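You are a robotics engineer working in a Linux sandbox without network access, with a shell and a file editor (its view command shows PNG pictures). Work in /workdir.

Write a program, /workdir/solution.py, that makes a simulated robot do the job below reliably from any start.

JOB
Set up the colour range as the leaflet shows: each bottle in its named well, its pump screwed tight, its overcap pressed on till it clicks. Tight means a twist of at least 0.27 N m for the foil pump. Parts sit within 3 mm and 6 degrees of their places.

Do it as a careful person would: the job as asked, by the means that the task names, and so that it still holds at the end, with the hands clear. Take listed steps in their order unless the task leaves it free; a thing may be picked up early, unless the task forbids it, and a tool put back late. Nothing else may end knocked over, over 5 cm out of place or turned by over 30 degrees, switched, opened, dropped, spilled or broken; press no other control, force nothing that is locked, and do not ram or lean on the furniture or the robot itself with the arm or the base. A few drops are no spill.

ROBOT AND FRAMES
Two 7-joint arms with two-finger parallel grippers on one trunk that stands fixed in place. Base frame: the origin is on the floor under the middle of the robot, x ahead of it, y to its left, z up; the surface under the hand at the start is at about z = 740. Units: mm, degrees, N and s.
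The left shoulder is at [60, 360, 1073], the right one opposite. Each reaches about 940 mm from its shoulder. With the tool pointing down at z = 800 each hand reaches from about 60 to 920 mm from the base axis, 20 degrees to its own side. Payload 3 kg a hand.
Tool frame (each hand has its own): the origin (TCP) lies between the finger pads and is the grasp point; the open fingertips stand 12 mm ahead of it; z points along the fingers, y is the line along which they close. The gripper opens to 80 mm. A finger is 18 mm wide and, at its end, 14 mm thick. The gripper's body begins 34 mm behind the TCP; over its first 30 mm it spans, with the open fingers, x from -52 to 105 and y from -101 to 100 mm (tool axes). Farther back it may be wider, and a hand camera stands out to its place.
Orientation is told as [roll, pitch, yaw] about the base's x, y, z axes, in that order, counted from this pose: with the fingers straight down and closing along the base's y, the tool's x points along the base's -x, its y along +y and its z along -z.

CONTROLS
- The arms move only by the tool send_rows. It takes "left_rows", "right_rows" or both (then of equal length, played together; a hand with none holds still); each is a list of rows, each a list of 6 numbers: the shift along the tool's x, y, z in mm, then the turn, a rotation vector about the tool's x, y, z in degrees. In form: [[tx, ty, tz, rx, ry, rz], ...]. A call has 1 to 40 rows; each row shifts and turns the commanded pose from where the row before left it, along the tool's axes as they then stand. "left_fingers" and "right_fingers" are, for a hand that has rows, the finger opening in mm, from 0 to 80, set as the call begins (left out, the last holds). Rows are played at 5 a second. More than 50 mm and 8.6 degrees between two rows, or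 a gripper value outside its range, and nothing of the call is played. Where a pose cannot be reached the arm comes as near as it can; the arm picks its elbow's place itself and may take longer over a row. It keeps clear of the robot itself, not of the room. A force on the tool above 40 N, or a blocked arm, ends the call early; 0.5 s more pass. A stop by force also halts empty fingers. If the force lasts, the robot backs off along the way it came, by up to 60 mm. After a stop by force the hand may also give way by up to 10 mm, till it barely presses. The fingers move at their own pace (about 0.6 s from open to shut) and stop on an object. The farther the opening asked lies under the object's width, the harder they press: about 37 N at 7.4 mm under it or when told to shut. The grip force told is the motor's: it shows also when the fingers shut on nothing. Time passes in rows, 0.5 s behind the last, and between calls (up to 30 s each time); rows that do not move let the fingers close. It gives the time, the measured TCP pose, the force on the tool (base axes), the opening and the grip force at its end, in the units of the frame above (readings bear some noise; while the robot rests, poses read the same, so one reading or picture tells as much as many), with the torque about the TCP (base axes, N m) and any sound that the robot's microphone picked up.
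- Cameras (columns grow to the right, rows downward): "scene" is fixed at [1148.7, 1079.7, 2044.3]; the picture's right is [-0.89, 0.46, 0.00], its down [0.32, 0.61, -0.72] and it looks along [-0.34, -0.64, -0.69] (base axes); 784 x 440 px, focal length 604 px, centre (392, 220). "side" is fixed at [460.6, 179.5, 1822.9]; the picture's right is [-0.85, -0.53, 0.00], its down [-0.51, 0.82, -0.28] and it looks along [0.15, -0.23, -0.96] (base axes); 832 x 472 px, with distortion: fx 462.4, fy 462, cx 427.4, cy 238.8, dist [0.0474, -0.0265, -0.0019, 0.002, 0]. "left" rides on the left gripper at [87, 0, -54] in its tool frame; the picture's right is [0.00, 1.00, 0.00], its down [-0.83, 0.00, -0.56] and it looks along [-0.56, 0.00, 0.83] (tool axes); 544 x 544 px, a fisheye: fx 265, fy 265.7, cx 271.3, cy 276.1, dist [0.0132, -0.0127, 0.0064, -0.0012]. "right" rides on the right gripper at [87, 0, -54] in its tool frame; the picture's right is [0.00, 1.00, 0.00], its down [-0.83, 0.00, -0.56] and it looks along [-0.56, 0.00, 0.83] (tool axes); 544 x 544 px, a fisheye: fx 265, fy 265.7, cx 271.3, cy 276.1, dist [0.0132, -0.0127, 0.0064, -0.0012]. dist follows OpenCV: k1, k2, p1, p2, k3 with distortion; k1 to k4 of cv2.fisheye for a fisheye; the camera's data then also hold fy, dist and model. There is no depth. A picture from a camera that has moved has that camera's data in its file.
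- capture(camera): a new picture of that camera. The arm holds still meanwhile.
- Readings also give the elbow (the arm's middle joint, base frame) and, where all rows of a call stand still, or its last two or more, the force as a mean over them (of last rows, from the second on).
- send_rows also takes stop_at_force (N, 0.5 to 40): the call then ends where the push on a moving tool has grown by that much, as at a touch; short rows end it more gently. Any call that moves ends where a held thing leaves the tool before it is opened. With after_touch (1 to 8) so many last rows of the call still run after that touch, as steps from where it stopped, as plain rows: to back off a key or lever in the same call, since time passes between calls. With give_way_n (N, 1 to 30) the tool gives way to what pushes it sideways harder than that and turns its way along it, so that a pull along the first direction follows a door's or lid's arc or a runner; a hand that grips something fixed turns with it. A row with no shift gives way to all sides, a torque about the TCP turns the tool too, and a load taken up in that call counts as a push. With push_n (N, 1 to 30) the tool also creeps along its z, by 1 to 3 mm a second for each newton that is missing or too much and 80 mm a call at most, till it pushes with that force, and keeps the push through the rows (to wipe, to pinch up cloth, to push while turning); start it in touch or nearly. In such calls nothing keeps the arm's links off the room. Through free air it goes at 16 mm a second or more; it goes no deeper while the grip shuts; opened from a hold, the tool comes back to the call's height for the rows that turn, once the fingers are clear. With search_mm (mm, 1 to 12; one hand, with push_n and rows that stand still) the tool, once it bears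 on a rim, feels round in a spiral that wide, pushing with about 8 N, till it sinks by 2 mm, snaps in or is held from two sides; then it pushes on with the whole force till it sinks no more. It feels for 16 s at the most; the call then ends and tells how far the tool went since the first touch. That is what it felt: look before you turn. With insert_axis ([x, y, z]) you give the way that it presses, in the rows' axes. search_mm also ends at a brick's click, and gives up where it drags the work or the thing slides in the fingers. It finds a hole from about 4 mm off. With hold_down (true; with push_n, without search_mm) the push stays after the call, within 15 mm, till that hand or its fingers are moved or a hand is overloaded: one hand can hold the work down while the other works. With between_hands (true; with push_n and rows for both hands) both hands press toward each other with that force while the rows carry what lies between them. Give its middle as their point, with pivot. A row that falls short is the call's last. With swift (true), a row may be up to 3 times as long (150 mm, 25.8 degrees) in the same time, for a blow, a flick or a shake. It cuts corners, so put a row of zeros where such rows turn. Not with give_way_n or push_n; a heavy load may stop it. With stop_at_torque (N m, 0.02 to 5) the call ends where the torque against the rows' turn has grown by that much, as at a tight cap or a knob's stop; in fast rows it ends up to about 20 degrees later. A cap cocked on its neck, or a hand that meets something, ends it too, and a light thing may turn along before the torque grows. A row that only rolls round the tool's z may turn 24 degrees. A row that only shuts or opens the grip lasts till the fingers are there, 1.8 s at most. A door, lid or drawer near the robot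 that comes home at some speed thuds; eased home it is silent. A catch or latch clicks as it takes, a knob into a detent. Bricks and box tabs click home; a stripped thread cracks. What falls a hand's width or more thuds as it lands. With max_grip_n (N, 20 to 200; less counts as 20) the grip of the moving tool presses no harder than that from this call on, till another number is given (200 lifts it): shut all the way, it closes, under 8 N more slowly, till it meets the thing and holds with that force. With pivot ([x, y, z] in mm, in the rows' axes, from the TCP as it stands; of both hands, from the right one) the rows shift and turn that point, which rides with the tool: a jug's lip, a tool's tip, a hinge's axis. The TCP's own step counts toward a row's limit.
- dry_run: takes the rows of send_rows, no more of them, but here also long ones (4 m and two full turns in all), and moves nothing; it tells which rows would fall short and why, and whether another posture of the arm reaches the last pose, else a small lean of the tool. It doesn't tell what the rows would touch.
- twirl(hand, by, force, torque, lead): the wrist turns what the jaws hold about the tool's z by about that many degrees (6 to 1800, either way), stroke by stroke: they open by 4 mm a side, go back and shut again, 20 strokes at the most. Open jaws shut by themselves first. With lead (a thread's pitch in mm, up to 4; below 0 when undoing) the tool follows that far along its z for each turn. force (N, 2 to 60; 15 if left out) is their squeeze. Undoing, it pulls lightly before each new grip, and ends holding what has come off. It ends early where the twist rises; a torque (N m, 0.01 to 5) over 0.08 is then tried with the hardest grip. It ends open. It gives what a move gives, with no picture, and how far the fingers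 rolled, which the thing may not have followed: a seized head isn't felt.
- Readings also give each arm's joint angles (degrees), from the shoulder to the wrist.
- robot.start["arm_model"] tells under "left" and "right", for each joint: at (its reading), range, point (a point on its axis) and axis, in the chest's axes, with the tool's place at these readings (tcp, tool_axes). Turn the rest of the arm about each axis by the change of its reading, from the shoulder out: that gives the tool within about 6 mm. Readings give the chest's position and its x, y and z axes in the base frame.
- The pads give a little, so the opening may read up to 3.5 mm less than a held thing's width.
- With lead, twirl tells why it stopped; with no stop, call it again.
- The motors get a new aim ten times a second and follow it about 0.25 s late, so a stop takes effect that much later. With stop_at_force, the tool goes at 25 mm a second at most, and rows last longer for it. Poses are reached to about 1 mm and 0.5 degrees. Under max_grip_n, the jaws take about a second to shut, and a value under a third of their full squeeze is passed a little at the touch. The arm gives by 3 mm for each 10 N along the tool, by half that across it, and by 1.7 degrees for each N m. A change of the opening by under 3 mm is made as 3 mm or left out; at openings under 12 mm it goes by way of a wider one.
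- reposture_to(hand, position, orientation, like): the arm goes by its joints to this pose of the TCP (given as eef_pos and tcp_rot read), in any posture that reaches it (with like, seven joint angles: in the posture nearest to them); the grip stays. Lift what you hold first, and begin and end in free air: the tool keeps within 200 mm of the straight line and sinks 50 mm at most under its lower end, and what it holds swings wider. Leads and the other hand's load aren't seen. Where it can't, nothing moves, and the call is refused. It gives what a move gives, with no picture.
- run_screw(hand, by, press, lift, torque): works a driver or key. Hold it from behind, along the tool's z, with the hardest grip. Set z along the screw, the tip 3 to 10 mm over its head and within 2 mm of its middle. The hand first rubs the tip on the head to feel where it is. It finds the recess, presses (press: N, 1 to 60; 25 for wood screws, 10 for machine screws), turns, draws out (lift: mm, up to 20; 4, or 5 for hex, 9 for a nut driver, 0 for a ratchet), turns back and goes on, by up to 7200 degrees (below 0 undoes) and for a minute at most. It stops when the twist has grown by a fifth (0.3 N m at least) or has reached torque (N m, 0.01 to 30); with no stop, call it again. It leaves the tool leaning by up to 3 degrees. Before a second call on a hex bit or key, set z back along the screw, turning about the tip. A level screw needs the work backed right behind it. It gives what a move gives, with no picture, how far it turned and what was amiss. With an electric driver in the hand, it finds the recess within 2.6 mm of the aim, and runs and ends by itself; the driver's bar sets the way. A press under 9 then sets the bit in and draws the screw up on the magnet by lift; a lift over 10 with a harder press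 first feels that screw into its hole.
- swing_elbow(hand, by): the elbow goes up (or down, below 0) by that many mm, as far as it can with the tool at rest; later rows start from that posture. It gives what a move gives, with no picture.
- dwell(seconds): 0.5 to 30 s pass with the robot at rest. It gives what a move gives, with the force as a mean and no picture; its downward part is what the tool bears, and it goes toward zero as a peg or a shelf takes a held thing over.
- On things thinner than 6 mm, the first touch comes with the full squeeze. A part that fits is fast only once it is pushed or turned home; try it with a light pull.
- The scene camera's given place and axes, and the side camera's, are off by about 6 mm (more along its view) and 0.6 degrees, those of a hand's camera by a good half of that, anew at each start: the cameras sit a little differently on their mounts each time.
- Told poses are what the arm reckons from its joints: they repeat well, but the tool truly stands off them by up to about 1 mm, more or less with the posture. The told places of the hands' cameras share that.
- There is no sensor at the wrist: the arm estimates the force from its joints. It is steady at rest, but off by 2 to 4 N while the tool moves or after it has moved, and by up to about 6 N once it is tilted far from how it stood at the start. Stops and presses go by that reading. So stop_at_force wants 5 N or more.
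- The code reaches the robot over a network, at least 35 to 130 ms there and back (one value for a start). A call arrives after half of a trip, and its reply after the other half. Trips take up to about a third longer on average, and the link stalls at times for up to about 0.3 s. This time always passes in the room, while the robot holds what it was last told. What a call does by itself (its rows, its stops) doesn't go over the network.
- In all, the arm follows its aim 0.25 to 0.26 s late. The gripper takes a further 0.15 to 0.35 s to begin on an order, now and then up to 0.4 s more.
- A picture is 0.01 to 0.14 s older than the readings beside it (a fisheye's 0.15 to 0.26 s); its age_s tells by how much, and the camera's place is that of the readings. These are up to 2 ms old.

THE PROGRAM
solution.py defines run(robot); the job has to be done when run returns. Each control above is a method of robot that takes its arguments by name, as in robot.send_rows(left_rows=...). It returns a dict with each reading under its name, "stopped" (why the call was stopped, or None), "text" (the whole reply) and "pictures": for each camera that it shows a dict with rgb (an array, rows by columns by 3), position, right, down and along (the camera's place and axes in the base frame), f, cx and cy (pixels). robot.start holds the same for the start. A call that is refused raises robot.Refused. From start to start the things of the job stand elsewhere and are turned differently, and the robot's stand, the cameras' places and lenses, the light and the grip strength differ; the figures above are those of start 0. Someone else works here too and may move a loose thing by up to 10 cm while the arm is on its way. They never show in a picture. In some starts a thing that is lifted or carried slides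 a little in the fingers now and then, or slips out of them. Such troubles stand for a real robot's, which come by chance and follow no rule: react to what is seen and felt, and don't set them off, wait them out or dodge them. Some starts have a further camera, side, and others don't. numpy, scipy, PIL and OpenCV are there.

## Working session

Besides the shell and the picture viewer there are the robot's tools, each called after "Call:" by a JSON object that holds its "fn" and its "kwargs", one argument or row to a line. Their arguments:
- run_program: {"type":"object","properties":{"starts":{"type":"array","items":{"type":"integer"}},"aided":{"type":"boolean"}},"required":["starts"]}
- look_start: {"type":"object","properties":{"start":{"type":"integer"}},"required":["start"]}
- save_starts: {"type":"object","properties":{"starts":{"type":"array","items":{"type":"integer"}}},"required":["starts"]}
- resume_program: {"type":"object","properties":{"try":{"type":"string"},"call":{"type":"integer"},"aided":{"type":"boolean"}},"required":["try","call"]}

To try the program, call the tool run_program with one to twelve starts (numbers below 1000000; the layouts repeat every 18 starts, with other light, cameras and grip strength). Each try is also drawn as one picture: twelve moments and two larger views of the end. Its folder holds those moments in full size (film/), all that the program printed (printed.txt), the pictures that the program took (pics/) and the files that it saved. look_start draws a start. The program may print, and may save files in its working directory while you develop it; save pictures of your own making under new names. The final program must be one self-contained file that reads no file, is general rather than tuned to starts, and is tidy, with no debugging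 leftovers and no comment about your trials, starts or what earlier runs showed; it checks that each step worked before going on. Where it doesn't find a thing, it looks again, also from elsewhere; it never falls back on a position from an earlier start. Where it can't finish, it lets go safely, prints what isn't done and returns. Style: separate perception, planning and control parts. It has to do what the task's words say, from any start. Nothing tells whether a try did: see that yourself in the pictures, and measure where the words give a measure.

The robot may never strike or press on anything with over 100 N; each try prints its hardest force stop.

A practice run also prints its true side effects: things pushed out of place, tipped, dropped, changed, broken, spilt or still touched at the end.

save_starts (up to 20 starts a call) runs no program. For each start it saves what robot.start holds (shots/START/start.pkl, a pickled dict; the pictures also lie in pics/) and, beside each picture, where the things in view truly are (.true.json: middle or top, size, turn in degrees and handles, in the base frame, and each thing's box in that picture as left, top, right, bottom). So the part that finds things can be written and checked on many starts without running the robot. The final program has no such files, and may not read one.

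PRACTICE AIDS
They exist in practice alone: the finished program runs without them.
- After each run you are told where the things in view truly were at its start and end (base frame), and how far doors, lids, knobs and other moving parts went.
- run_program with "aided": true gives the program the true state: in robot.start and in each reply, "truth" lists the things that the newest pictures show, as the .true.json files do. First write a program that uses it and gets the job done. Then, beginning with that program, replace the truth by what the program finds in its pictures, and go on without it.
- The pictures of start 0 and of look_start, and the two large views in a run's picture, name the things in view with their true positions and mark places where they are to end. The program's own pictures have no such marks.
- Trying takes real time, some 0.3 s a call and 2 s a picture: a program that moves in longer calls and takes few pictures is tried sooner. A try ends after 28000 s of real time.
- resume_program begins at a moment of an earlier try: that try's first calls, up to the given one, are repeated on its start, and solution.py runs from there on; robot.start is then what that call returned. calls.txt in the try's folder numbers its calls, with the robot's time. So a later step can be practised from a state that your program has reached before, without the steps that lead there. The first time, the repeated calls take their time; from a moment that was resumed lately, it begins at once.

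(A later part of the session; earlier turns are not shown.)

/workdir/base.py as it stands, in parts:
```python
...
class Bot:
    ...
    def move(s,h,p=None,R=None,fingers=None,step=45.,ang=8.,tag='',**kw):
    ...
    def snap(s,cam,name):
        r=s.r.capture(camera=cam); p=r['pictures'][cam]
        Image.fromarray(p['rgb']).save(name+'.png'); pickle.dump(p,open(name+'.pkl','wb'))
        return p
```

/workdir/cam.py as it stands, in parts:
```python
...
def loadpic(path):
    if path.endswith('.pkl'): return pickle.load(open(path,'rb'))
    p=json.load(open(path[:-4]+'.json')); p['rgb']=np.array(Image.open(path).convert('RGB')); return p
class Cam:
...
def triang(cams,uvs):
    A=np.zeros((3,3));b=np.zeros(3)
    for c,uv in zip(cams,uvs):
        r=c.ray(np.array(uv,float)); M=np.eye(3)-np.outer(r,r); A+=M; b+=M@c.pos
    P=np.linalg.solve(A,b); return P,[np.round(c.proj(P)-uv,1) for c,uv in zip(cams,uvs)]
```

View /workdir/v/a.png

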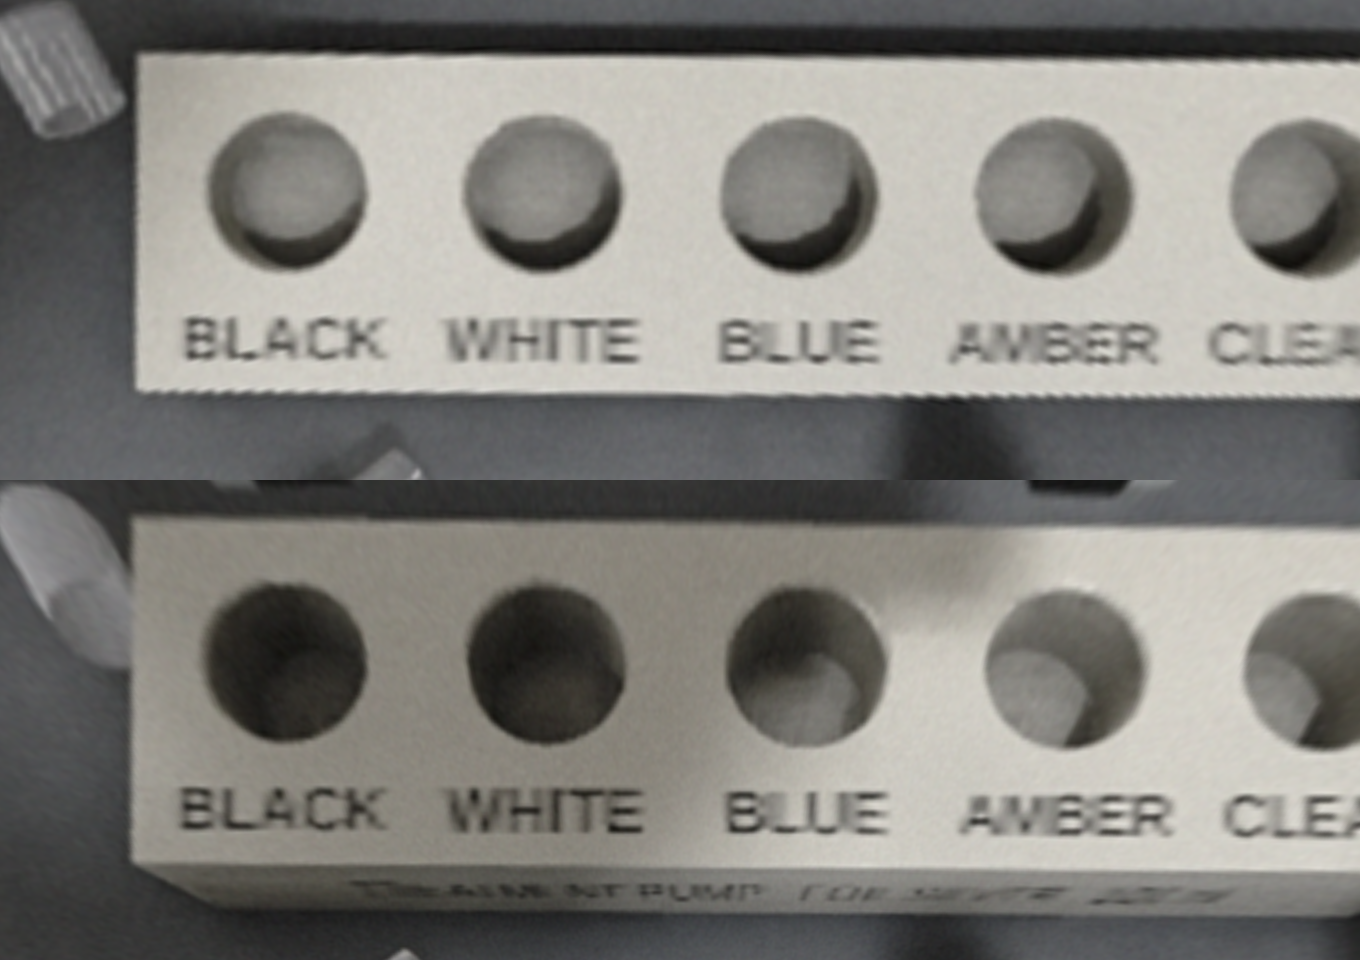

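```bash
cd /workdir; python3 - <<'E'
from cam import *
d='runs/002_start0/'
l1=Cam(loadpic(d+'leaf1.pkl')); l2=Cam(loadpic(d+'leaf2.pkl')); p0=Cam(loadpic(d+'pl0.pkl')); sd=Cam(loadpic('shots/0/pics/000_side.png')); sc=Cam(loadpic('shots/0/pics/000_scene.png'))
print('top left',triang([sd,sc],[(137,216),(246,292)]))
print('top right',triang([sd,sc,l2],[(275,53),(196,204),(65,382)]))
print('bot right',triang([sd,l1,l2],[(352,168),(144,160),(81,169)]))
print('bot left',triang([sc,l1,l2],[(319,357),(406,165),(380,162)]))
E
cat > ex2.py <<'E'
def run(robot):
    b=Bot(robot)
    T=robot.start['truth']; json.dump(T,open('truth.json','w'))
    rx=[t['centre'][0] for t in T if t['name']=='foil pump'][0]
    ry=max(t['centre'][1] for t in T if t['name']=='foil pump')
    b.move('right',[450,-450,1100],[0,0,0])
    b.move('left',[rx-60,0,1060],[0,0,0]);
    for i,(x,y) in enumerate([(-60,0),(-60,150),(-60,300),(-60,450),(100,450),(100,300),(100,150),(80,0)]):
        b.move('left',[rx+x,y,1040],[0,0,0]); b.snap('left',f'L{i}')
    b.move('left',[rx+40,0,960],[0,0,0]); b.snap('left',f'L8')
    b.move('left',[450,400,1100],[0,0,0])
    for i,(x,y) in enumerate([(-40,ry-150),(-40,-120),(80,-80),(80,ry-80)]):
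        b.move('right',[rx+x,y,1040],[0,0,0]); b.snap('right',f'R{i}')
    json.dump(b.last['truth'],open('truth_end.json','w'))
E
cat base.py ex2.py > solution.py
```

```text
top left (array([1038.18762849,  220.45728194, 1055.82070887]), [array([-4.9, -4.9]), array([3.3, 1.7])])
top right (array([1059.97097659, -196.38368731,  999.3966789 ]), [array([2. , 0.2]), array([-1.2, -4.1]), array([ 7.3, -0.4])])
bot right (array([ 854.14664137, -123.75199676,  831.47226249]), [array([ 0.5, -3.7]), array([11.7, -3.7]), array([-6.5,  0.5])])
bot left (array([910.10724973, 225.83654544, 740.15060572]), [array([ 0.3, -0.1]), array([-2.2,  1.6]), array([ 2.6, -1.7])])
```

Call:
{"fn": "run_program", "kwargs": {
  "starts": [0,1,2,3,4,5,6,7,8],
  "aided": true
}}

```text
start 0: the program ran to its end; ended at 29 s after 29 calls; force stops 0; side effects: none; picture: runs/003_start0/film.png
truly, at the start (base frame, mm): display bottle middle [633.0, -92.0, 812.0], turned -48.0 degrees; display bottle middle [827.0, 231.0, 812.0], turned 168.0 degrees; display bottle middle [614.0, 64.0, 812.0], turned 41.0 degrees; display bottle middle [628.0, 195.0, 812.0], turned -173.0 degrees; display bottle middle [726.0, 289.0, 812.0], turned -144.0 degrees; foil pump middle [637.0, -226.0, 829.0], turned -90.0 degrees; pump overcap middle [547.0, 181.0, 761.0], turned 178.0 degrees; foil pump middle [637.0, -276.0, 829.0], turned -90.0 degrees; pump overcap middle [671.0, 78.0, 761.0], turned -53.0 degrees; foil pump middle [637.0, -326.0, 829.0], turned -90.0 degrees; pump overcap middle [742.0, 345.0, 761.0], turned -96.0 degrees; foil pump middle [637.0, -376.0, 829.0], turned -90.0 degrees; pump overcap middle [616.0, -27.0, 761.0], turned -142.0 degrees; foil pump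 middle [637.0, -426.0, 829.0], turned -90.0 degrees; pump overcap middle [788.0, 163.0, 761.0], turned -150.0 degrees; second foil pump head middle [637.0, -276.0, 901.0], slid to -0.0 (shut 0.0, open 5.0)
truly, at the end (base frame, mm): display bottle middle [633.0, -92.0, 812.0], turned -48.0 degrees; display bottle middle [827.0, 231.0, 812.0], turned 168.0 degrees; display bottle middle [614.0, 64.0, 812.0], turned 41.0 degrees; display bottle middle [628.0, 195.0, 812.0], turned -173.0 degrees; display bottle middle [726.0, 289.0, 812.0], turned -144.0 degrees; foil pump middle [637.0, -226.0, 829.0], turned -90.0 degrees; pump overcap middle [547.0, 181.0, 761.0], turned 178.0 degrees; foil pump middle [637.0, -276.0, 829.0], turned -90.0 degrees; pump overcap middle [671.0, 78.0, 761.0], turned -53.0 degrees; foil pump middle [637.0, -326.0, 829.0], turned -90.0 degrees; pump overcap middle [742.0, 345.0, 761.0], turned -96.0 degrees; foil pump middle [637.0, -376.0, 829.0], turned -90.0 degrees; pump overcap middle [616.0, -27.0, 761.0], turned -142.0 degrees; foil pump middle [637.0, -426.0, 829.0], turned -90.0 degrees; pump overcap middle [788.0, 163.0, 761.0], turned -150.0 degrees; third foil pump head middle [637.0, -326.0, 901.0], slid to -0.0 (shut 0.0, open 5.0)
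truly, parts that move: second foil pump head slides from 0 (shut) to 5 (open) mm: -0 at the start, -0 to -0 on the way, -0 at the end; fifth foil pump head slides from 0 (shut) to 5 (open) mm: -0 at the start, -0 to -0 on the way, -0 at the end; first foil pump head slides from 0 (shut) to 5 (open) mm: -0 at the start, -0 to -0 on the way, -0 at the end; fourth foil pump head slides from 0 (shut) to 5 (open) mm: -0 at the start, -0 to -0 on the way, -0 at the end; third foil pump head slides from 0 (shut) to 5 (open) mm: -0 at the start, -0 to -0 on the way, -0 at the end
.6] stop None
 left t 4.1 p [577.4, 0.6, 1061.1] r [0.0, 0.0, 0.0] F [0.0, -0.6, -1.2] T [0.06, 0.09, 0.06] w 80.0 g 0.1 q [23.5, 14.9, 12.5, 100.8, -3.5, 64.7, 37.1] stop None
 left t 5.6 p [576.6, -0.5, 1038.8] r [0.0, 0.0, 0.0] F [0.1, -0.8, 0.6] T [0.03, 0.1, 0.03] w 80.0 g 0.0 q [23.7, 16.0, 12.4, 102.6, -3.8, 61.8, 37.4] stop None
 left t 7.2 p [577.0, 150.2, 1040.2] r [-0.2, -0.1, 0.0] F [-0.9, -1.9, -0.8] T [0.16, -0.14, 0.02] w 80.0 g 0.0 q [14.7, 3.4, 7.4, 119.1, -0.3, 57.4, 22.2] stop None
 left t 8.8 p [576.4, 299.7, 1040.4] r [-0.2, 0.0, -0.1] F [0.9, -1.6, -1.3] T [0.23, 0.0, 0.01] w 80.0 g 0.1 q [6.8, -2.8, -0.2, 126.7, 0.2, 56.1, 6.4] stop None
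 left t 10.4 p [577.0, 449.5, 1040.6] r [0.3, 0.2, -0.2] F [-1.3, -0.6, 1.0] T [0.17, -0.09, 0.1] w 80.0 g 0.1 q [-1.1, -1.9, -8.6, 125.5, -0.8, 56.6, -9.4] stop None
 left t 12.0 p [737.3, 450.9, 1040.7] r [0.2, 0.1, 0.4] F [-1.4, -0.9, -0.1] T [0.07, -0.15, 0.08] w 80.0 g 0.1 q [-1.7, 25.7, -7.2, 87.6, 3.1, 67.0, -9.1] stop None
 left t 13.6 p [736.8, 301.1, 1040.9] r [0.0, -0.2, 0.2] F [-0.6, 0.3, -0.1] T [-0.05, -0.05, 0.08] w 80.0 g 0.1 q [7.8, 24.5, -3.4, 89.3, 1.5, 66.1, 4.2] stop None
 left t 15.2 p [735.7, 149.3, 1040.0] r [-0.1, -0.2, -0.2] F [-0.4, -0.5, -1.1] T [0.02, -0.02, 0.06] w 80.0 g 0.0 q [17.1, 30.3, 0.3, 80.2, -0.1, 69.3, 17.1] stop None
 left t 16.9 p [717.5, 0.6, 1040.7] r [0.4, 0.3, -0.1] F [-0.6, 0.6, -0.2] T [0.02, -0.05, 0.03] w 80.0 g 0.1 q [27.1, 41.2, 2.7, 62.1, -2.0, 77.1, 29.5] stop None
 left t 18.4 p [676.6, -1.2, 959.4] r [-0.6, -0.2, -0.1] F [-0.4, 0.7, -0.4] T [-0.06, -0.1, 0.12] w 80.0 g 0.1 q [27.7, 35.3, 3.3, 84.3, -1.7, 59.9, 31.2] stop None
 left t 22.2 p [450.7, 398.9, 1101.2] r [0.1, 0.2, 0.3] F [-0.8, -1.0, -1.4] T [0.15, -0.13, 0.04] w 80.0 g 0.1 q [9.2, -29.4, -13.3, 142.6, -7.2, 66.6, 0.8] stop None
 right t 23.5 p [597.4, -376.3, 1039.3] r [-0.1, 0.1, 0.1] F [-0.4, 0.3, -0.5] T [-0.01, 0.04, 0.14] w 80.0 g 0.1 q [1.5, 0.3, -3.2, 123.0, -0.1, 56.8, -1.8] stop None
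 right t 25.6 p [598.0, -119.7, 1040.6] r [-0.2, -0.1, 0.0] F [1.7, 0.4, 0.1] T [0.06, 0.06, 0.13] w 80.0 g 0.0 q [15.2, 8.8, 9.4, 112.1, -1.9, 59.3, 25.4] stop None
 right t 27.0 p [716.5, -80.3, 1041.3] r [0.3, 0.1, -0.4] F [0.4, -0.2, 0.5] T [0.04, 0.13, 0.23] w 80.0 g 0.0 q [16.8, 31.9, 8.4, 77.8, -4.3, 70.6, 25.8] stop None
 right t 29.0 p [718.1, -307.0, 1038.6] r [0.1, -0.1, 0.3] F [-0.4, 0.8, -0.2] T [-0.16, -0.04, 0.27] w 80.0 g 0.1 q [1.6, 21.0, 3.5, 94.8, -1.3, 64.1, 5.1] stop None

start 1: the program ran to its end; ended at 33 s after 29 calls; force stops 0; side effects: none; picture: runs/003_start1/film.png
truly, at the start (base frame, mm): display bottle middle [585.0, -57.0, 812.0], turned -92.0 degrees; display bottle middle [857.0, 203.0, 812.0], turned 53.0 degrees; display bottle middle [751.0, 91.0, 812.0], turned 45.0 degrees; display bottle middle [837.0, -73.0, 812.0], turned -94.0 degrees; display bottle middle [679.0, 384.0, 758.0], turned -179.0 degrees; foil pump middle [637.0, -326.0, 829.0], turned -90.0 degrees; pump overcap middle [643.0, 38.0, 761.0], turned -65.0 degrees; foil pump middle [637.0, -376.0, 829.0], turned -90.0 degrees; pump overcap middle [748.0, 207.0, 761.0], turned 130.0 degrees; foil pump middle [637.0, -426.0, 829.0], turned -90.0 degrees; pump overcap middle [565.0, 160.0, 761.0], turned -80.0 degrees; foil pump middle [637.0, -476.0, 829.0], turned -90.0 degrees; pump overcap middle [602.0, 343.0, 752.0], turned 111.0 degrees; foil pump middle [637.0, -526.0, 829.0], turned -90.0 degrees; pump overcap middle [825.0, 107.0, 761.0], turned -151.0 degrees; first foil pump head middle [637.0, -326.0, 901.0], slid to -0.0 (shut 0.0, open 5.0)
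truly, at the end (base frame, mm): display bottle middle [585.0, -57.0, 812.0], turned -92.0 degrees; display bottle middle [857.0, 203.0, 812.0], turned 53.0 degrees; display bottle middle [751.0, 91.0, 812.0], turned 45.0 degrees; display bottle middle [837.0, -73.0, 812.0], turned -94.0 degrees; display bottle middle [679.0, 384.0, 758.0], turned -179.0 degrees; foil pump middle [637.0, -326.0, 829.0], turned -90.0 degrees; pump overcap middle [643.0, 38.0, 761.0], turned -65.0 degrees; foil pump middle [637.0, -376.0, 829.0], turned -90.0 degrees; pump overcap middle [748.0, 207.0, 761.0], turned 130.0 degrees; foil pump middle [637.0, -426.0, 829.0], turned -90.0 degrees; pump overcap middle [565.0, 160.0, 761.0], turned -80.0 degrees; foil pump middle [637.0, -476.0, 829.0], turned -90.0 degrees; pump overcap middle [602.0, 343.0, 752.0], turned 111.0 degrees; foil pump middle [637.0, -526.0, 829.0], turned -90.0 degrees; pump overcap middle [825.0, 107.0, 761.0], turned -151.0 degrees; third foil pump head middle [637.0, -426.0, 901.0], slid to -0.0 (shut 0.0, open 5.0)
truly, parts that move: first foil pump head slides from 0 (shut) to 5 (open) mm: -0 at the start, -0 to -0 on the way, -0 at the end; third foil pump head slides from 0 (shut) to 5 (open) mm: -0 at the start, -0 to -0 on the way, -0 at the end; fourth foil pump head slides from 0 (shut) to 5 (open) mm: -0 at the start, -0 to -0 on the way, -0 at the end
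op None
 left t 4.7 p [576.6, 1.0, 1060.7] r [0.0, 0.0, 0.1] F [-1.3, -0.7, -0.7] T [0.07, -0.13, 0.09] w 80.0 g 0.0 q [23.0, 14.8, 13.1, 101.0, -3.7, 64.6, 37.2] stop None
 left t 6.3 p [577.3, -1.2, 1039.6] r [0.0, 0.0, 0.1] F [-0.1, 0.9, 0.4] T [-0.16, -0.03, 0.15] w 80.0 g 0.0 q [23.1, 16.2, 13.0, 102.3, -4.1, 62.1, 37.6] stop None
 left t 7.9 p [577.6, 150.5, 1039.6] r [-0.2, 0.0, 0.1] F [-0.4, -0.7, -0.6] T [-0.06, -0.19, -0.12] w 80.0 g 0.1 q [14.1, 3.5, 8.0, 119.0, -0.4, 57.4, 22.4] stop None
 left t 9.8 p [578.3, 299.6, 1040.5] r [0.2, 0.2, -0.4] F [-0.9, -0.6, 0.2] T [0.14, -0.12, 0.03] w 80.0 g 0.1 q [6.2, -2.4, 0.5, 126.1, -0.2, 56.5, 6.4] stop None
 left t 11.4 p [576.5, 449.9, 1040.4] r [0.0, -0.3, -0.1] F [-0.4, -0.8, 0.6] T [0.06, -0.01, 0.01] w 80.0 g 0.1 q [-1.8, -2.3, -8.1, 126.0, -0.3, 55.9, -9.8] stop None
 left t 13.1 p [737.2, 450.4, 1039.9] r [0.1, 0.2, 0.0] F [-0.2, 0.5, 0.6] T [-0.06, -0.16, 0.04] w 80.0 g 0.1 q [-2.1, 25.7, -6.7, 87.7, 3.1, 67.0, -9.4] stop None
 left t 14.7 p [737.6, 300.0, 1040.1] r [0.2, 0.0, 0.2] F [-1.3, 0.7, 0.0] T [-0.06, -0.16, 0.11] w 80.0 g 0.2 q [7.6, 24.8, -3.0, 88.9, 1.2, 66.4, 4.6] stop None
 left t 16.3 p [736.5, 150.5, 1040.1] r [0.2, 0.0, 0.2] F [-1.0, 0.4, -0.8] T [-0.03, -0.19, 0.0] w 80.0 g 0.1 q [16.9, 30.5, 0.5, 79.8, -0.5, 69.7, 17.7] stop None
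 left t 17.9 p [715.8, 0.4, 1041.9] r [-0.3, 0.1, -0.1] F [-1.2, 0.2, 0.5] T [-0.08, -0.22, 0.09] w 80.0 g 0.0 q [26.7, 40.3, 3.2, 63.6, -1.8, 76.1, 29.4] stop None
 left t 19.4 p [677.1, -0.7, 960.5] r [-0.2, -0.4, -0.2] F [-0.2, -0.8, 0.3] T [0.07, 0.1, 0.11] w 80.0 g 0.2 q [27.7, 35.4, 3.4, 84.0, -2.3, 60.2, 31.3] stop None
 left t 23.2 p [451.5, 399.4, 1100.2] r [0.0, 0.2, 0.1] F [-1.9, -0.6, 0.8] T [0.12, -0.28, 0.04] w 80.0 g 0.1 q [8.9, -29.2, -13.1, 142.6, -6.9, 66.4, 0.3] stop None
 right t 25.3 p [596.3, -477.0, 1040.3] r [0.1, 0.1, 0.0] F [0.9, 0.7, -1.1] T [-0.04, 0.02, 0.06] w 80.0 g 0.0 q [-3.0, 2.0, -9.4, 120.7, 0.5, 57.3, -12.7] stop None
 right t 27.8 p [596.6, -119.8, 1038.6] r [-0.2, 0.1, 0.0] F [-0.5, -2.1, -1.0] T [0.24, -0.16, 0.13] w 80.0 g 0.2 q [15.9, 8.7, 8.6, 112.4, -1.6, 59.2, 25.3] stop None
 right t 29.2 p [717.8, -80.5, 1041.4] r [0.0, 0.0, 0.0] F [-1.5, -0.7, -1.6] T [-0.04, -0.19, 0.12] w 80.0 g 0.0 q [17.3, 32.1, 7.7, 77.5, -4.4, 70.7, 25.3] stop None
 right t 32.4 p [716.9, -404.6, 1039.2] r [0.1, -0.3, 0.0] F [0.1, -0.4, -0.8] T [-0.08, -0.14, 0.15] w 80.0 g 0.1 q [-3.9, 20.6, 0.0, 95.4, 0.1, 63.7, -3.9] stop None

start 2: the program ran to its end; ended at 34 s after 29 calls; force stops 0; side effects: none; picture: runs/003_start2/film.png
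truly, at the start (base frame, mm): display bottle middle [811.0, 209.0, 812.0], turned 36.0 degrees; display bottle middle [828.0, 396.0, 812.0], turned 152.0 degrees; display bottle middle [560.0, 67.0, 812.0], turned -59.0 degrees; display bottle middle [713.0, 300.0, 812.0], turned 48.0 degrees; display bottle middle [560.0, 400.0, 812.0], turned 62.0 degrees; foil pump middle [637.0, -226.0, 829.0], turned -90.0 degrees; pump overcap middle [635.0, 134.0, 761.0], turned -73.0 degrees; foil pump middle [637.0, -276.0, 829.0], turned -90.0 degrees; pump overcap middle [784.0, 269.0, 761.0], turned 94.0 degrees; foil pump middle [637.0, -326.0, 829.0], turned -90.0 degrees; pump overcap middle [825.0, 125.0, 761.0], turned 131.0 degrees; foil pump middle [637.0, -376.0, 829.0], turned -90.0 degrees; pump overcap middle [620.0, 235.0, 761.0], turned -5.0 degrees; foil pump middle [637.0, -426.0, 829.0], turned -90.0 degrees; pump overcap middle [547.0, 244.0, 761.0], turned 179.0 degrees; first foil pump head middle [637.0, -226.0, 901.0], slid to -0.0 (shut 0.0, open 5.0)
truly, at the end (base frame, mm): display bottle middle [811.0, 209.0, 812.0], turned 36.0 degrees; display bottle middle [828.0, 396.0, 812.0], turned 152.0 degrees; display bottle middle [560.0, 67.0, 812.0], turned -59.0 degrees; display bottle middle [713.0, 300.0, 812.0], turned 48.0 degrees; display bottle middle [560.0, 400.0, 812.0], turned 62.0 degrees; foil pump middle [637.0, -226.0, 829.0], turned -90.0 degrees; pump overcap middle [635.0, 134.0, 761.0], turned -73.0 degrees; foil pump middle [637.0, -276.0, 829.0], turned -90.0 degrees; pump overcap middle [784.0, 269.0, 761.0], turned 94.0 degrees; foil pump middle [637.0, -326.0, 829.0], turned -90.0 degrees; pump overcap middle [825.0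, 125.0, 761.0], turned 131.0 degrees; foil pump middle [637.0, -376.0, 829.0], turned -90.0 degrees; pump overcap middle [620.0, 235.0, 761.0], turned -5.0 degrees; foil pump middle [637.0, -426.0, 829.0], turned -90.0 degrees; pump overcap middle [547.0, 244.0, 761.0], turned 179.0 degrees; third foil pump head middle [637.0, -326.0, 901.0], slid to -0.0 (shut 0.0, open 5.0)
truly, parts that move: first foil pump head slides from 0 (shut) to 5 (open) mm: -0 at the start, -0 to -0 on the way, -0 at the end; fifth foil pump head slides from 0 (shut) to 5 (open) mm: -0 at the start, -0 to -0 on the way, -0 at the end; fourth foil pump head slides from 0 (shut) to 5 (open) mm: -0 at the start, -0 to -0 on the way, -0 at the end; third foil pump head slides from 0 (shut) to 5 (open) mm: -0 at the start, -0 to -0 on the way, -0 at the end
e
 left t 4.7 p [576.8, -0.8, 1059.8] r [0.1, 0.1, 0.1] F [-0.6, 0.9, -0.9] T [-0.14, 0.12, -0.02] w 80.0 g 0.1 q [16.0, 15.8, 21.0, 100.5, -6.3, 65.0, 39.0] stop None
 left t 5.5 p [577.1, 0.5, 1040.4] r [0.0, 0.0, 0.0] F [-1.2, -0.6, -1.1] T [0.21, 0.05, 0.04] w 80.0 g 0.0 q [16.0, 16.6, 20.8, 102.4, -6.6, 62.2, 39.1] stop None
 left t 7.1 p [577.3, 149.7, 1040.2] r [-0.3, -0.2, -0.1] F [-0.4, -0.2, -0.8] T [0.07, -0.03, -0.04] w 80.0 g 0.1 q [6.4, 3.5, 15.8, 119.1, -0.8, 57.2, 22.6] stop None
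 left t 9.5 p [577.4, 299.5, 1040.4] r [0.4, 0.1, -0.2] F [-1.3, 0.5, 0.1] T [0.06, -0.05, -0.15] w 80.0 g 0.1 q [-1.2, -2.5, 7.9, 126.3, 0.0, 56.4, 6.5] stop None
 left t 11.1 p [577.4, 450.6, 1038.5] r [-0.1, 0.2, 0.0] F [-1.4, 0.4, -1.6] T [0.09, -0.28, -0.13] w 80.0 g 0.0 q [-8.9, -1.7, -1.0, 125.6, 0.0, 56.3, -10.0] stop None
 left t 13.0 p [736.9, 449.7, 1040.6] r [-0.2, 0.0, 0.0] F [-0.9, 0.0, -1.3] T [-0.06, -0.19, -0.12] w 80.0 g 0.0 q [-7.5, 25.3, -0.1, 88.0, 0.2, 66.7, -7.7] stop None
 left t 14.8 p [737.4, 299.3, 1040.0] r [0.1, -0.1, 0.1] F [-0.3, 0.1, 0.2] T [0.03, 0.05, 0.07] w 80.0 g 0.0 q [2.3, 24.7, 3.4, 89.0, -1.6, 66.2, 6.1] stop None
 left t 16.4 p [736.3, 151.3, 1040.3] r [0.2, -0.1, 0.2] F [-2.0, -0.1, -0.6] T [0.01, -0.1, 0.01] w 80.0 g 0.1 q [12.4, 30.5, 6.3, 80.0, -3.6, 69.6, 19.3] stop None
 left t 18.8 p [717.4, 1.8, 1041.3] r [0.0, -0.2, 0.1] F [-0.7, 0.4, -1.6] T [-0.05, -0.2, -0.02] w 80.0 g 0.0 q [23.4, 40.6, 8.3, 63.5, -5.6, 76.0, 31.2] stop None
 left t 20.9 p [676.3, -1.4, 958.3] r [-0.2, 0.2, -0.3] F [-2.4, 1.1, -0.4] T [-0.1, -0.15, 0.04] w 80.0 g 0.0 q [23.6, 36.0, 8.7, 83.6, -5.5, 60.8, 33.0] stop None
 left t 24.7 p [449.9, 399.2, 1101.0] r [0.2, 0.0, 0.1] F [-1.9, 0.8, -1.4] T [-0.1, -0.27, -0.09] w 80.0 g 0.0 q [1.9, -29.1, -6.8, 143.0, -3.8, 66.0, -2.4] stop None
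 right t 26.9 p [595.1, -378.1, 1040.5] r [0.1, 0.1, 0.0] F [-0.4, 0.9, 0.8] T [-0.03, -0.07, -0.06] w 80.0 g 0.0 q [4.9, -0.2, -6.8, 123.5, 0.1, 56.8, -2.1] stop None
 right t 29.6 p [598.1, -120.5, 1039.1] r [-0.4, -0.2, -0.1] F [-0.7, -1.0, 1.0] T [0.19, -0.17, 0.0] w 80.0 g 0.0 q [18.3, 8.7, 6.1, 112.4, -1.6, 58.9, 25.2] stop None
 right t 31.8 p [716.9, -78.7, 1040.6] r [0.3, 0.1, 0.0] F [-0.9, -1.4, 0.4] T [0.22, -0.19, -0.11] w 80.0 g 0.0 q [18.9, 32.0, 5.6, 77.6, -2.8, 70.5, 24.7] stop None
 right t 33.8 p [717.0, -306.9, 1040.9] r [-0.1, -0.2, 0.1] F [-2.2, 0.5, -0.3] T [0.08, -0.29, -0.08] w 80.0 g 0.0 q [4.1, 20.6, 0.6, 95.1, -0.3, 64.1, 4.7] stop None

start 3: the program ran to its end; ended at 33 s after 29 calls; force stops 0; side effects: none; picture: runs/003_start3/film.png
truly, at the start (base frame, mm): display bottle middle [515.0, -237.0, 812.0], turned -166.0 degrees; display bottle middle [403.0, 243.0, 812.0], turned -48.0 degrees; display bottle middle [399.0, 117.0, 812.0], turned -131.0 degrees; display bottle middle [448.0, 41.0, 812.0], turned 9.0 degrees; display bottle middle [644.0, 299.0, 812.0], turned -171.0 degrees; foil pump middle [487.0, -326.0, 829.0], turned -90.0 degrees; pump overcap middle [599.0, 67.0, 761.0], turned -171.0 degrees; foil pump middle [487.0, -376.0, 829.0], turned -90.0 degrees; pump overcap middle [471.0, -81.0, 761.0], turned -130.0 degrees; foil pump middle [487.0, -426.0, 829.0], turned -90.0 degrees; pump overcap middle [518.0, -133.0, 761.0], turned 33.0 degrees; foil pump middle [487.0, -476.0, 829.0], turned -90.0 degrees; pump overcap middle [500.0, 111.0, 761.0], turned 137.0 degrees; foil pump middle [487.0, -526.0, 829.0], turned -90.0 degrees; pump overcap middle [425.0, -83.0, 761.0],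 turned -109.0 degrees; second foil pump head middle [487.0, -376.0, 901.0], slid to -0.0 (shut 0.0, open 5.0)
truly, at the end (base frame, mm): display bottle middle [515.0, -237.0, 812.0], turned -166.0 degrees; display bottle middle [403.0, 243.0, 812.0], turned -48.0 degrees; display bottle middle [399.0, 117.0, 812.0], turned -131.0 degrees; display bottle middle [448.0, 41.0, 812.0], turned 9.0 degrees; display bottle middle [644.0, 299.0, 812.0], turned -171.0 degrees; foil pump middle [487.0, -326.0, 829.0], turned -90.0 degrees; pump overcap middle [599.0, 67.0, 761.0], turned -171.0 degrees; foil pump middle [487.0, -376.0, 829.0], turned -90.0 degrees; pump overcap middle [471.0, -81.0, 761.0], turned -130.0 degrees; foil pump middle [487.0, -426.0, 829.0], turned -90.0 degrees; pump overcap middle [518.0, -133.0, 761.0], turned 33.0 degrees; foil pump middle [487.0, -476.0, 829.0], turned -90.0 degrees; pump overcap middle [500.0, 111.0, 761.0], turned 137.0 degrees; foil pump middle [487.0, -526.0, 829.0], turned -90.0 degrees; pump overcap middle [425.0, -83.0, 761.0], turned -109.0 degrees; third foil pump head middle [487.0, -426.0, 901.0], slid to -0.0 (shut 0.0, open 5.0)
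truly, parts that move: second foil pump head slides from 0 (shut) to 5 (open) mm: -0 at the start, -0 to -0 on the way, -0 at the end; third foil pump head slides from 0 (shut) to 5 (open) mm: -0 at the start, -0 to -0 on the way, -0 at the end; fourth foil pump head slides from 0 (shut) to 5 (open) mm: -0 at the start, -0 to -0 on the way, -0 at the end; first foil pump head slides from 0 (shut) to 5 (open) mm: -0 at the start, -0 to -0 on the way, -0 at the end

 left t 3.0 p [426.8, -0.5, 1060.0] r [0.1, 0.0, 0.0] F [1.0, -0.2, 0.9] T [0.08, 0.13, -0.11] w 80.0 g 0.0 q [36.0, -4.9, 8.4, 126.0, 0.8, 59.0, 44.0] stop None
 left t 3.8 p [427.1, -0.1, 1040.1] r [0.0, 0.0, 0.0] F [1.5, -1.0, 1.4] T [0.19, 0.08, 0.05] w 80.0 g 0.1 q [35.8, -3.7, 8.5, 127.7, 0.7, 55.9, 43.9] stop None
 left t 5.4 p [427.4, 150.8, 1039.4] r [-0.2, 0.0, 0.0] F [0.6, 0.4, 1.4] T [-0.01, 0.07, -0.04] w 80.0 g 0.0 q [29.1, -19.5, 0.4, 144.5, 0.4, 54.9, 29.3] stop None
 left t 7.9 p [427.3, 299.3, 1040.5] r [0.0, 0.0, 0.0] F [1.6, -1.7, -0.9] T [0.24, 0.07, -0.09] w 80.0 g 0.1 q [21.0, -29.7, -11.3, 152.4, -6.7, 57.1, 14.8] stop None
 left t 9.6 p [427.2, 449.6, 1040.4] r [-0.2, 0.0, -0.1] F [1.2, -1.7, -1.6] T [0.23, 0.05, 0.1] w 80.0 g 0.1 q [11.9, -30.7, -24.9, 151.1, -14.5, 58.1, -2.2] stop None
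 left t 12.0 p [585.2, 451.4, 1040.2] r [0.3, -0.1, 0.1] F [1.5, -1.9, -1.3] T [0.28, 0.13, -0.01] w 80.0 g 0.0 q [17.8, -0.7, -27.5, 124.1, -0.7, 56.4, -9.3] stop None
 left t 14.4 p [588.0, 300.6, 1039.7] r [0.3, -0.1, 0.1] F [-1.1, 0.1, -0.5] T [0.0, -0.05, 0.11] w 80.0 g 0.1 q [24.6, -0.9, -18.1, 124.4, -0.6, 56.4, 7.0] stop None
 left t 16.2 p [586.1, 149.5, 1040.1] r [0.0, 0.3, 0.1] F [0.7, -1.0, 2.0] T [0.26, 0.14, 0.08] w 80.0 g 0.1 q [31.3, 5.1, -9.8, 116.9, 1.2, 58.4, 21.0] stop None
 left t 18.0 p [566.3, -0.3, 1041.9] r [-0.4, -0.1, -0.2] F [0.7, -0.7, 1.0] T [0.12, 0.08, -0.02] w 80.0 g 0.0 q [41.9, 13.9, -7.1, 104.8, 2.3, 61.0, 33.7] stop None
 left t 20.3 p [527.8, 0.2, 959.0] r [-0.1, -0.3, -0.1] F [0.9, 0.4, 2.0] T [-0.06, 0.12, -0.01] w 80.0 g 0.0 q [43.1, 14.5, -5.8, 117.0, 1.8, 48.2, 36.2] stop None
 left t 23.1 p [450.0, 399.0, 1102.1] r [-0.1, 0.2, 0.1] F [1.2, -1.8, 1.4] T [0.25, 0.11, 0.05] w 80.0 g 0.1 q [22.1, -31.8, -24.6, 142.4, -13.6, 67.8, 6.1] stop None
 right t 24.1 p [446.6, -476.2, 1040.7] r [0.1, 0.1, 0.1] F [0.6, 0.6, -3.0] T [-0.11, 0.17, -0.05] w 80.0 g 0.0 q [-6.7, -23.3, -9.8, 147.3, -4.6, 55.9, -13.2] stop None
 right t 27.4 p [447.7, -121.0, 1038.5] r [0.0, 0.0, 0.0] F [-1.1, 0.8, -2.2] T [-0.25, -0.06, -0.07] w 80.0 g 0.1 q [11.3, -14.4, 19.7, 138.7, 5.8, 55.1, 27.1] stop None
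 right t 29.6 p [566.4, -80.0, 1041.0] r [0.0, 0.0, 0.0] F [-0.2, -0.7, -0.5] T [0.06, 0.0, -0.13] w 80.0 g 0.0 q [9.8, 7.3, 19.8, 114.4, -2.9, 58.8, 30.9] stop None
 right t 32.8 p [567.1, -405.2, 1040.0] r [0.0, 0.0, 0.0] F [-0.7, 0.1, -1.6] T [-0.11, -0.04, 0.0] w 80.0 g 0.1 q [-7.0, -4.5, 1.8, 128.7, 0.1, 55.9, -5.2] stop None

start 4: the program ran to its end; ended at 32 s after 29 calls; force stops 0; side effects: none; picture: runs/003_start4/film.png
truly, at the start (base frame, mm): display bottle middle [525.0, 3.0, 812.0], turned 80.0 degrees; display bottle middle [564.0, 473.0, 758.0], turned 0.0 degrees; display bottle middle [492.0, 92.0, 812.0], turned -17.0 degrees; display bottle middle [566.0, 118.0, 812.0], turned -147.0 degrees; display bottle middle [457.0, 194.0, 812.0], turned 55.0 degrees; foil pump middle [537.0, -226.0, 829.0], turned -90.0 degrees; pump overcap middle [473.0, 283.0, 761.0], turned 167.0 degrees; foil pump middle [537.0, -276.0, 829.0], turned -90.0 degrees; pump overcap middle [654.0, 361.0, 761.0], turned -86.0 degrees; foil pump middle [537.0, -326.0, 829.0], turned -90.0 degrees; pump overcap middle [562.0, 54.0, 761.0], turned 102.0 degrees; foil pump middle [537.0, -376.0, 829.0], turned -90.0 degrees; pump overcap middle [606.0, 189.0, 761.0], turned 160.0 degrees; foil pump middle [537.0, -426.0, 829.0], turned -90.0 degrees; pump overcap middle [565.0, 369.0, 761.0], turned 8.0 degrees; first foil pump head middle [537.0, -226.0, 901.0], slid to -0.0 (shut 0.0, open 5.0)
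truly, at the end (base frame, mm): display bottle middle [525.0, 3.0, 812.0], turned 80.0 degrees; display bottle middle [564.0, 473.0, 758.0], turned 0.0 degrees; display bottle middle [492.0, 92.0, 812.0], turned -17.0 degrees; display bottle middle [566.0, 118.0, 812.0], turned -147.0 degrees; display bottle middle [457.0, 194.0, 812.0], turned 55.0 degrees; foil pump middle [537.0, -226.0, 829.0], turned -90.0 degrees; pump overcap middle [473.0, 283.0, 761.0], turned 167.0 degrees; foil pump middle [537.0, -276.0, 829.0], turned -90.0 degrees; pump overcap middle [654.0, 361.0, 761.0], turned -86.0 degrees; foil pump middle [537.0, -326.0, 829.0], turned -90.0 degrees; pump overcap middle [562.0, 54.0, 761.0], turned 102.0 degrees; foil pump middle [537.0, -376.0, 829.0], turned -90.0 degrees; pump overcap middle [606.0, 189.0, 761.0], turned 160.0 degrees; foil pump middle [537.0, -426.0, 829.0], turned -90.0 degrees; pump overcap middle [565.0, 369.0, 761.0], turned 8.0 degrees; third foil pump head middle [537.0, -326.0, 901.0], slid to -0.0 (shut 0.0, open 5.0)
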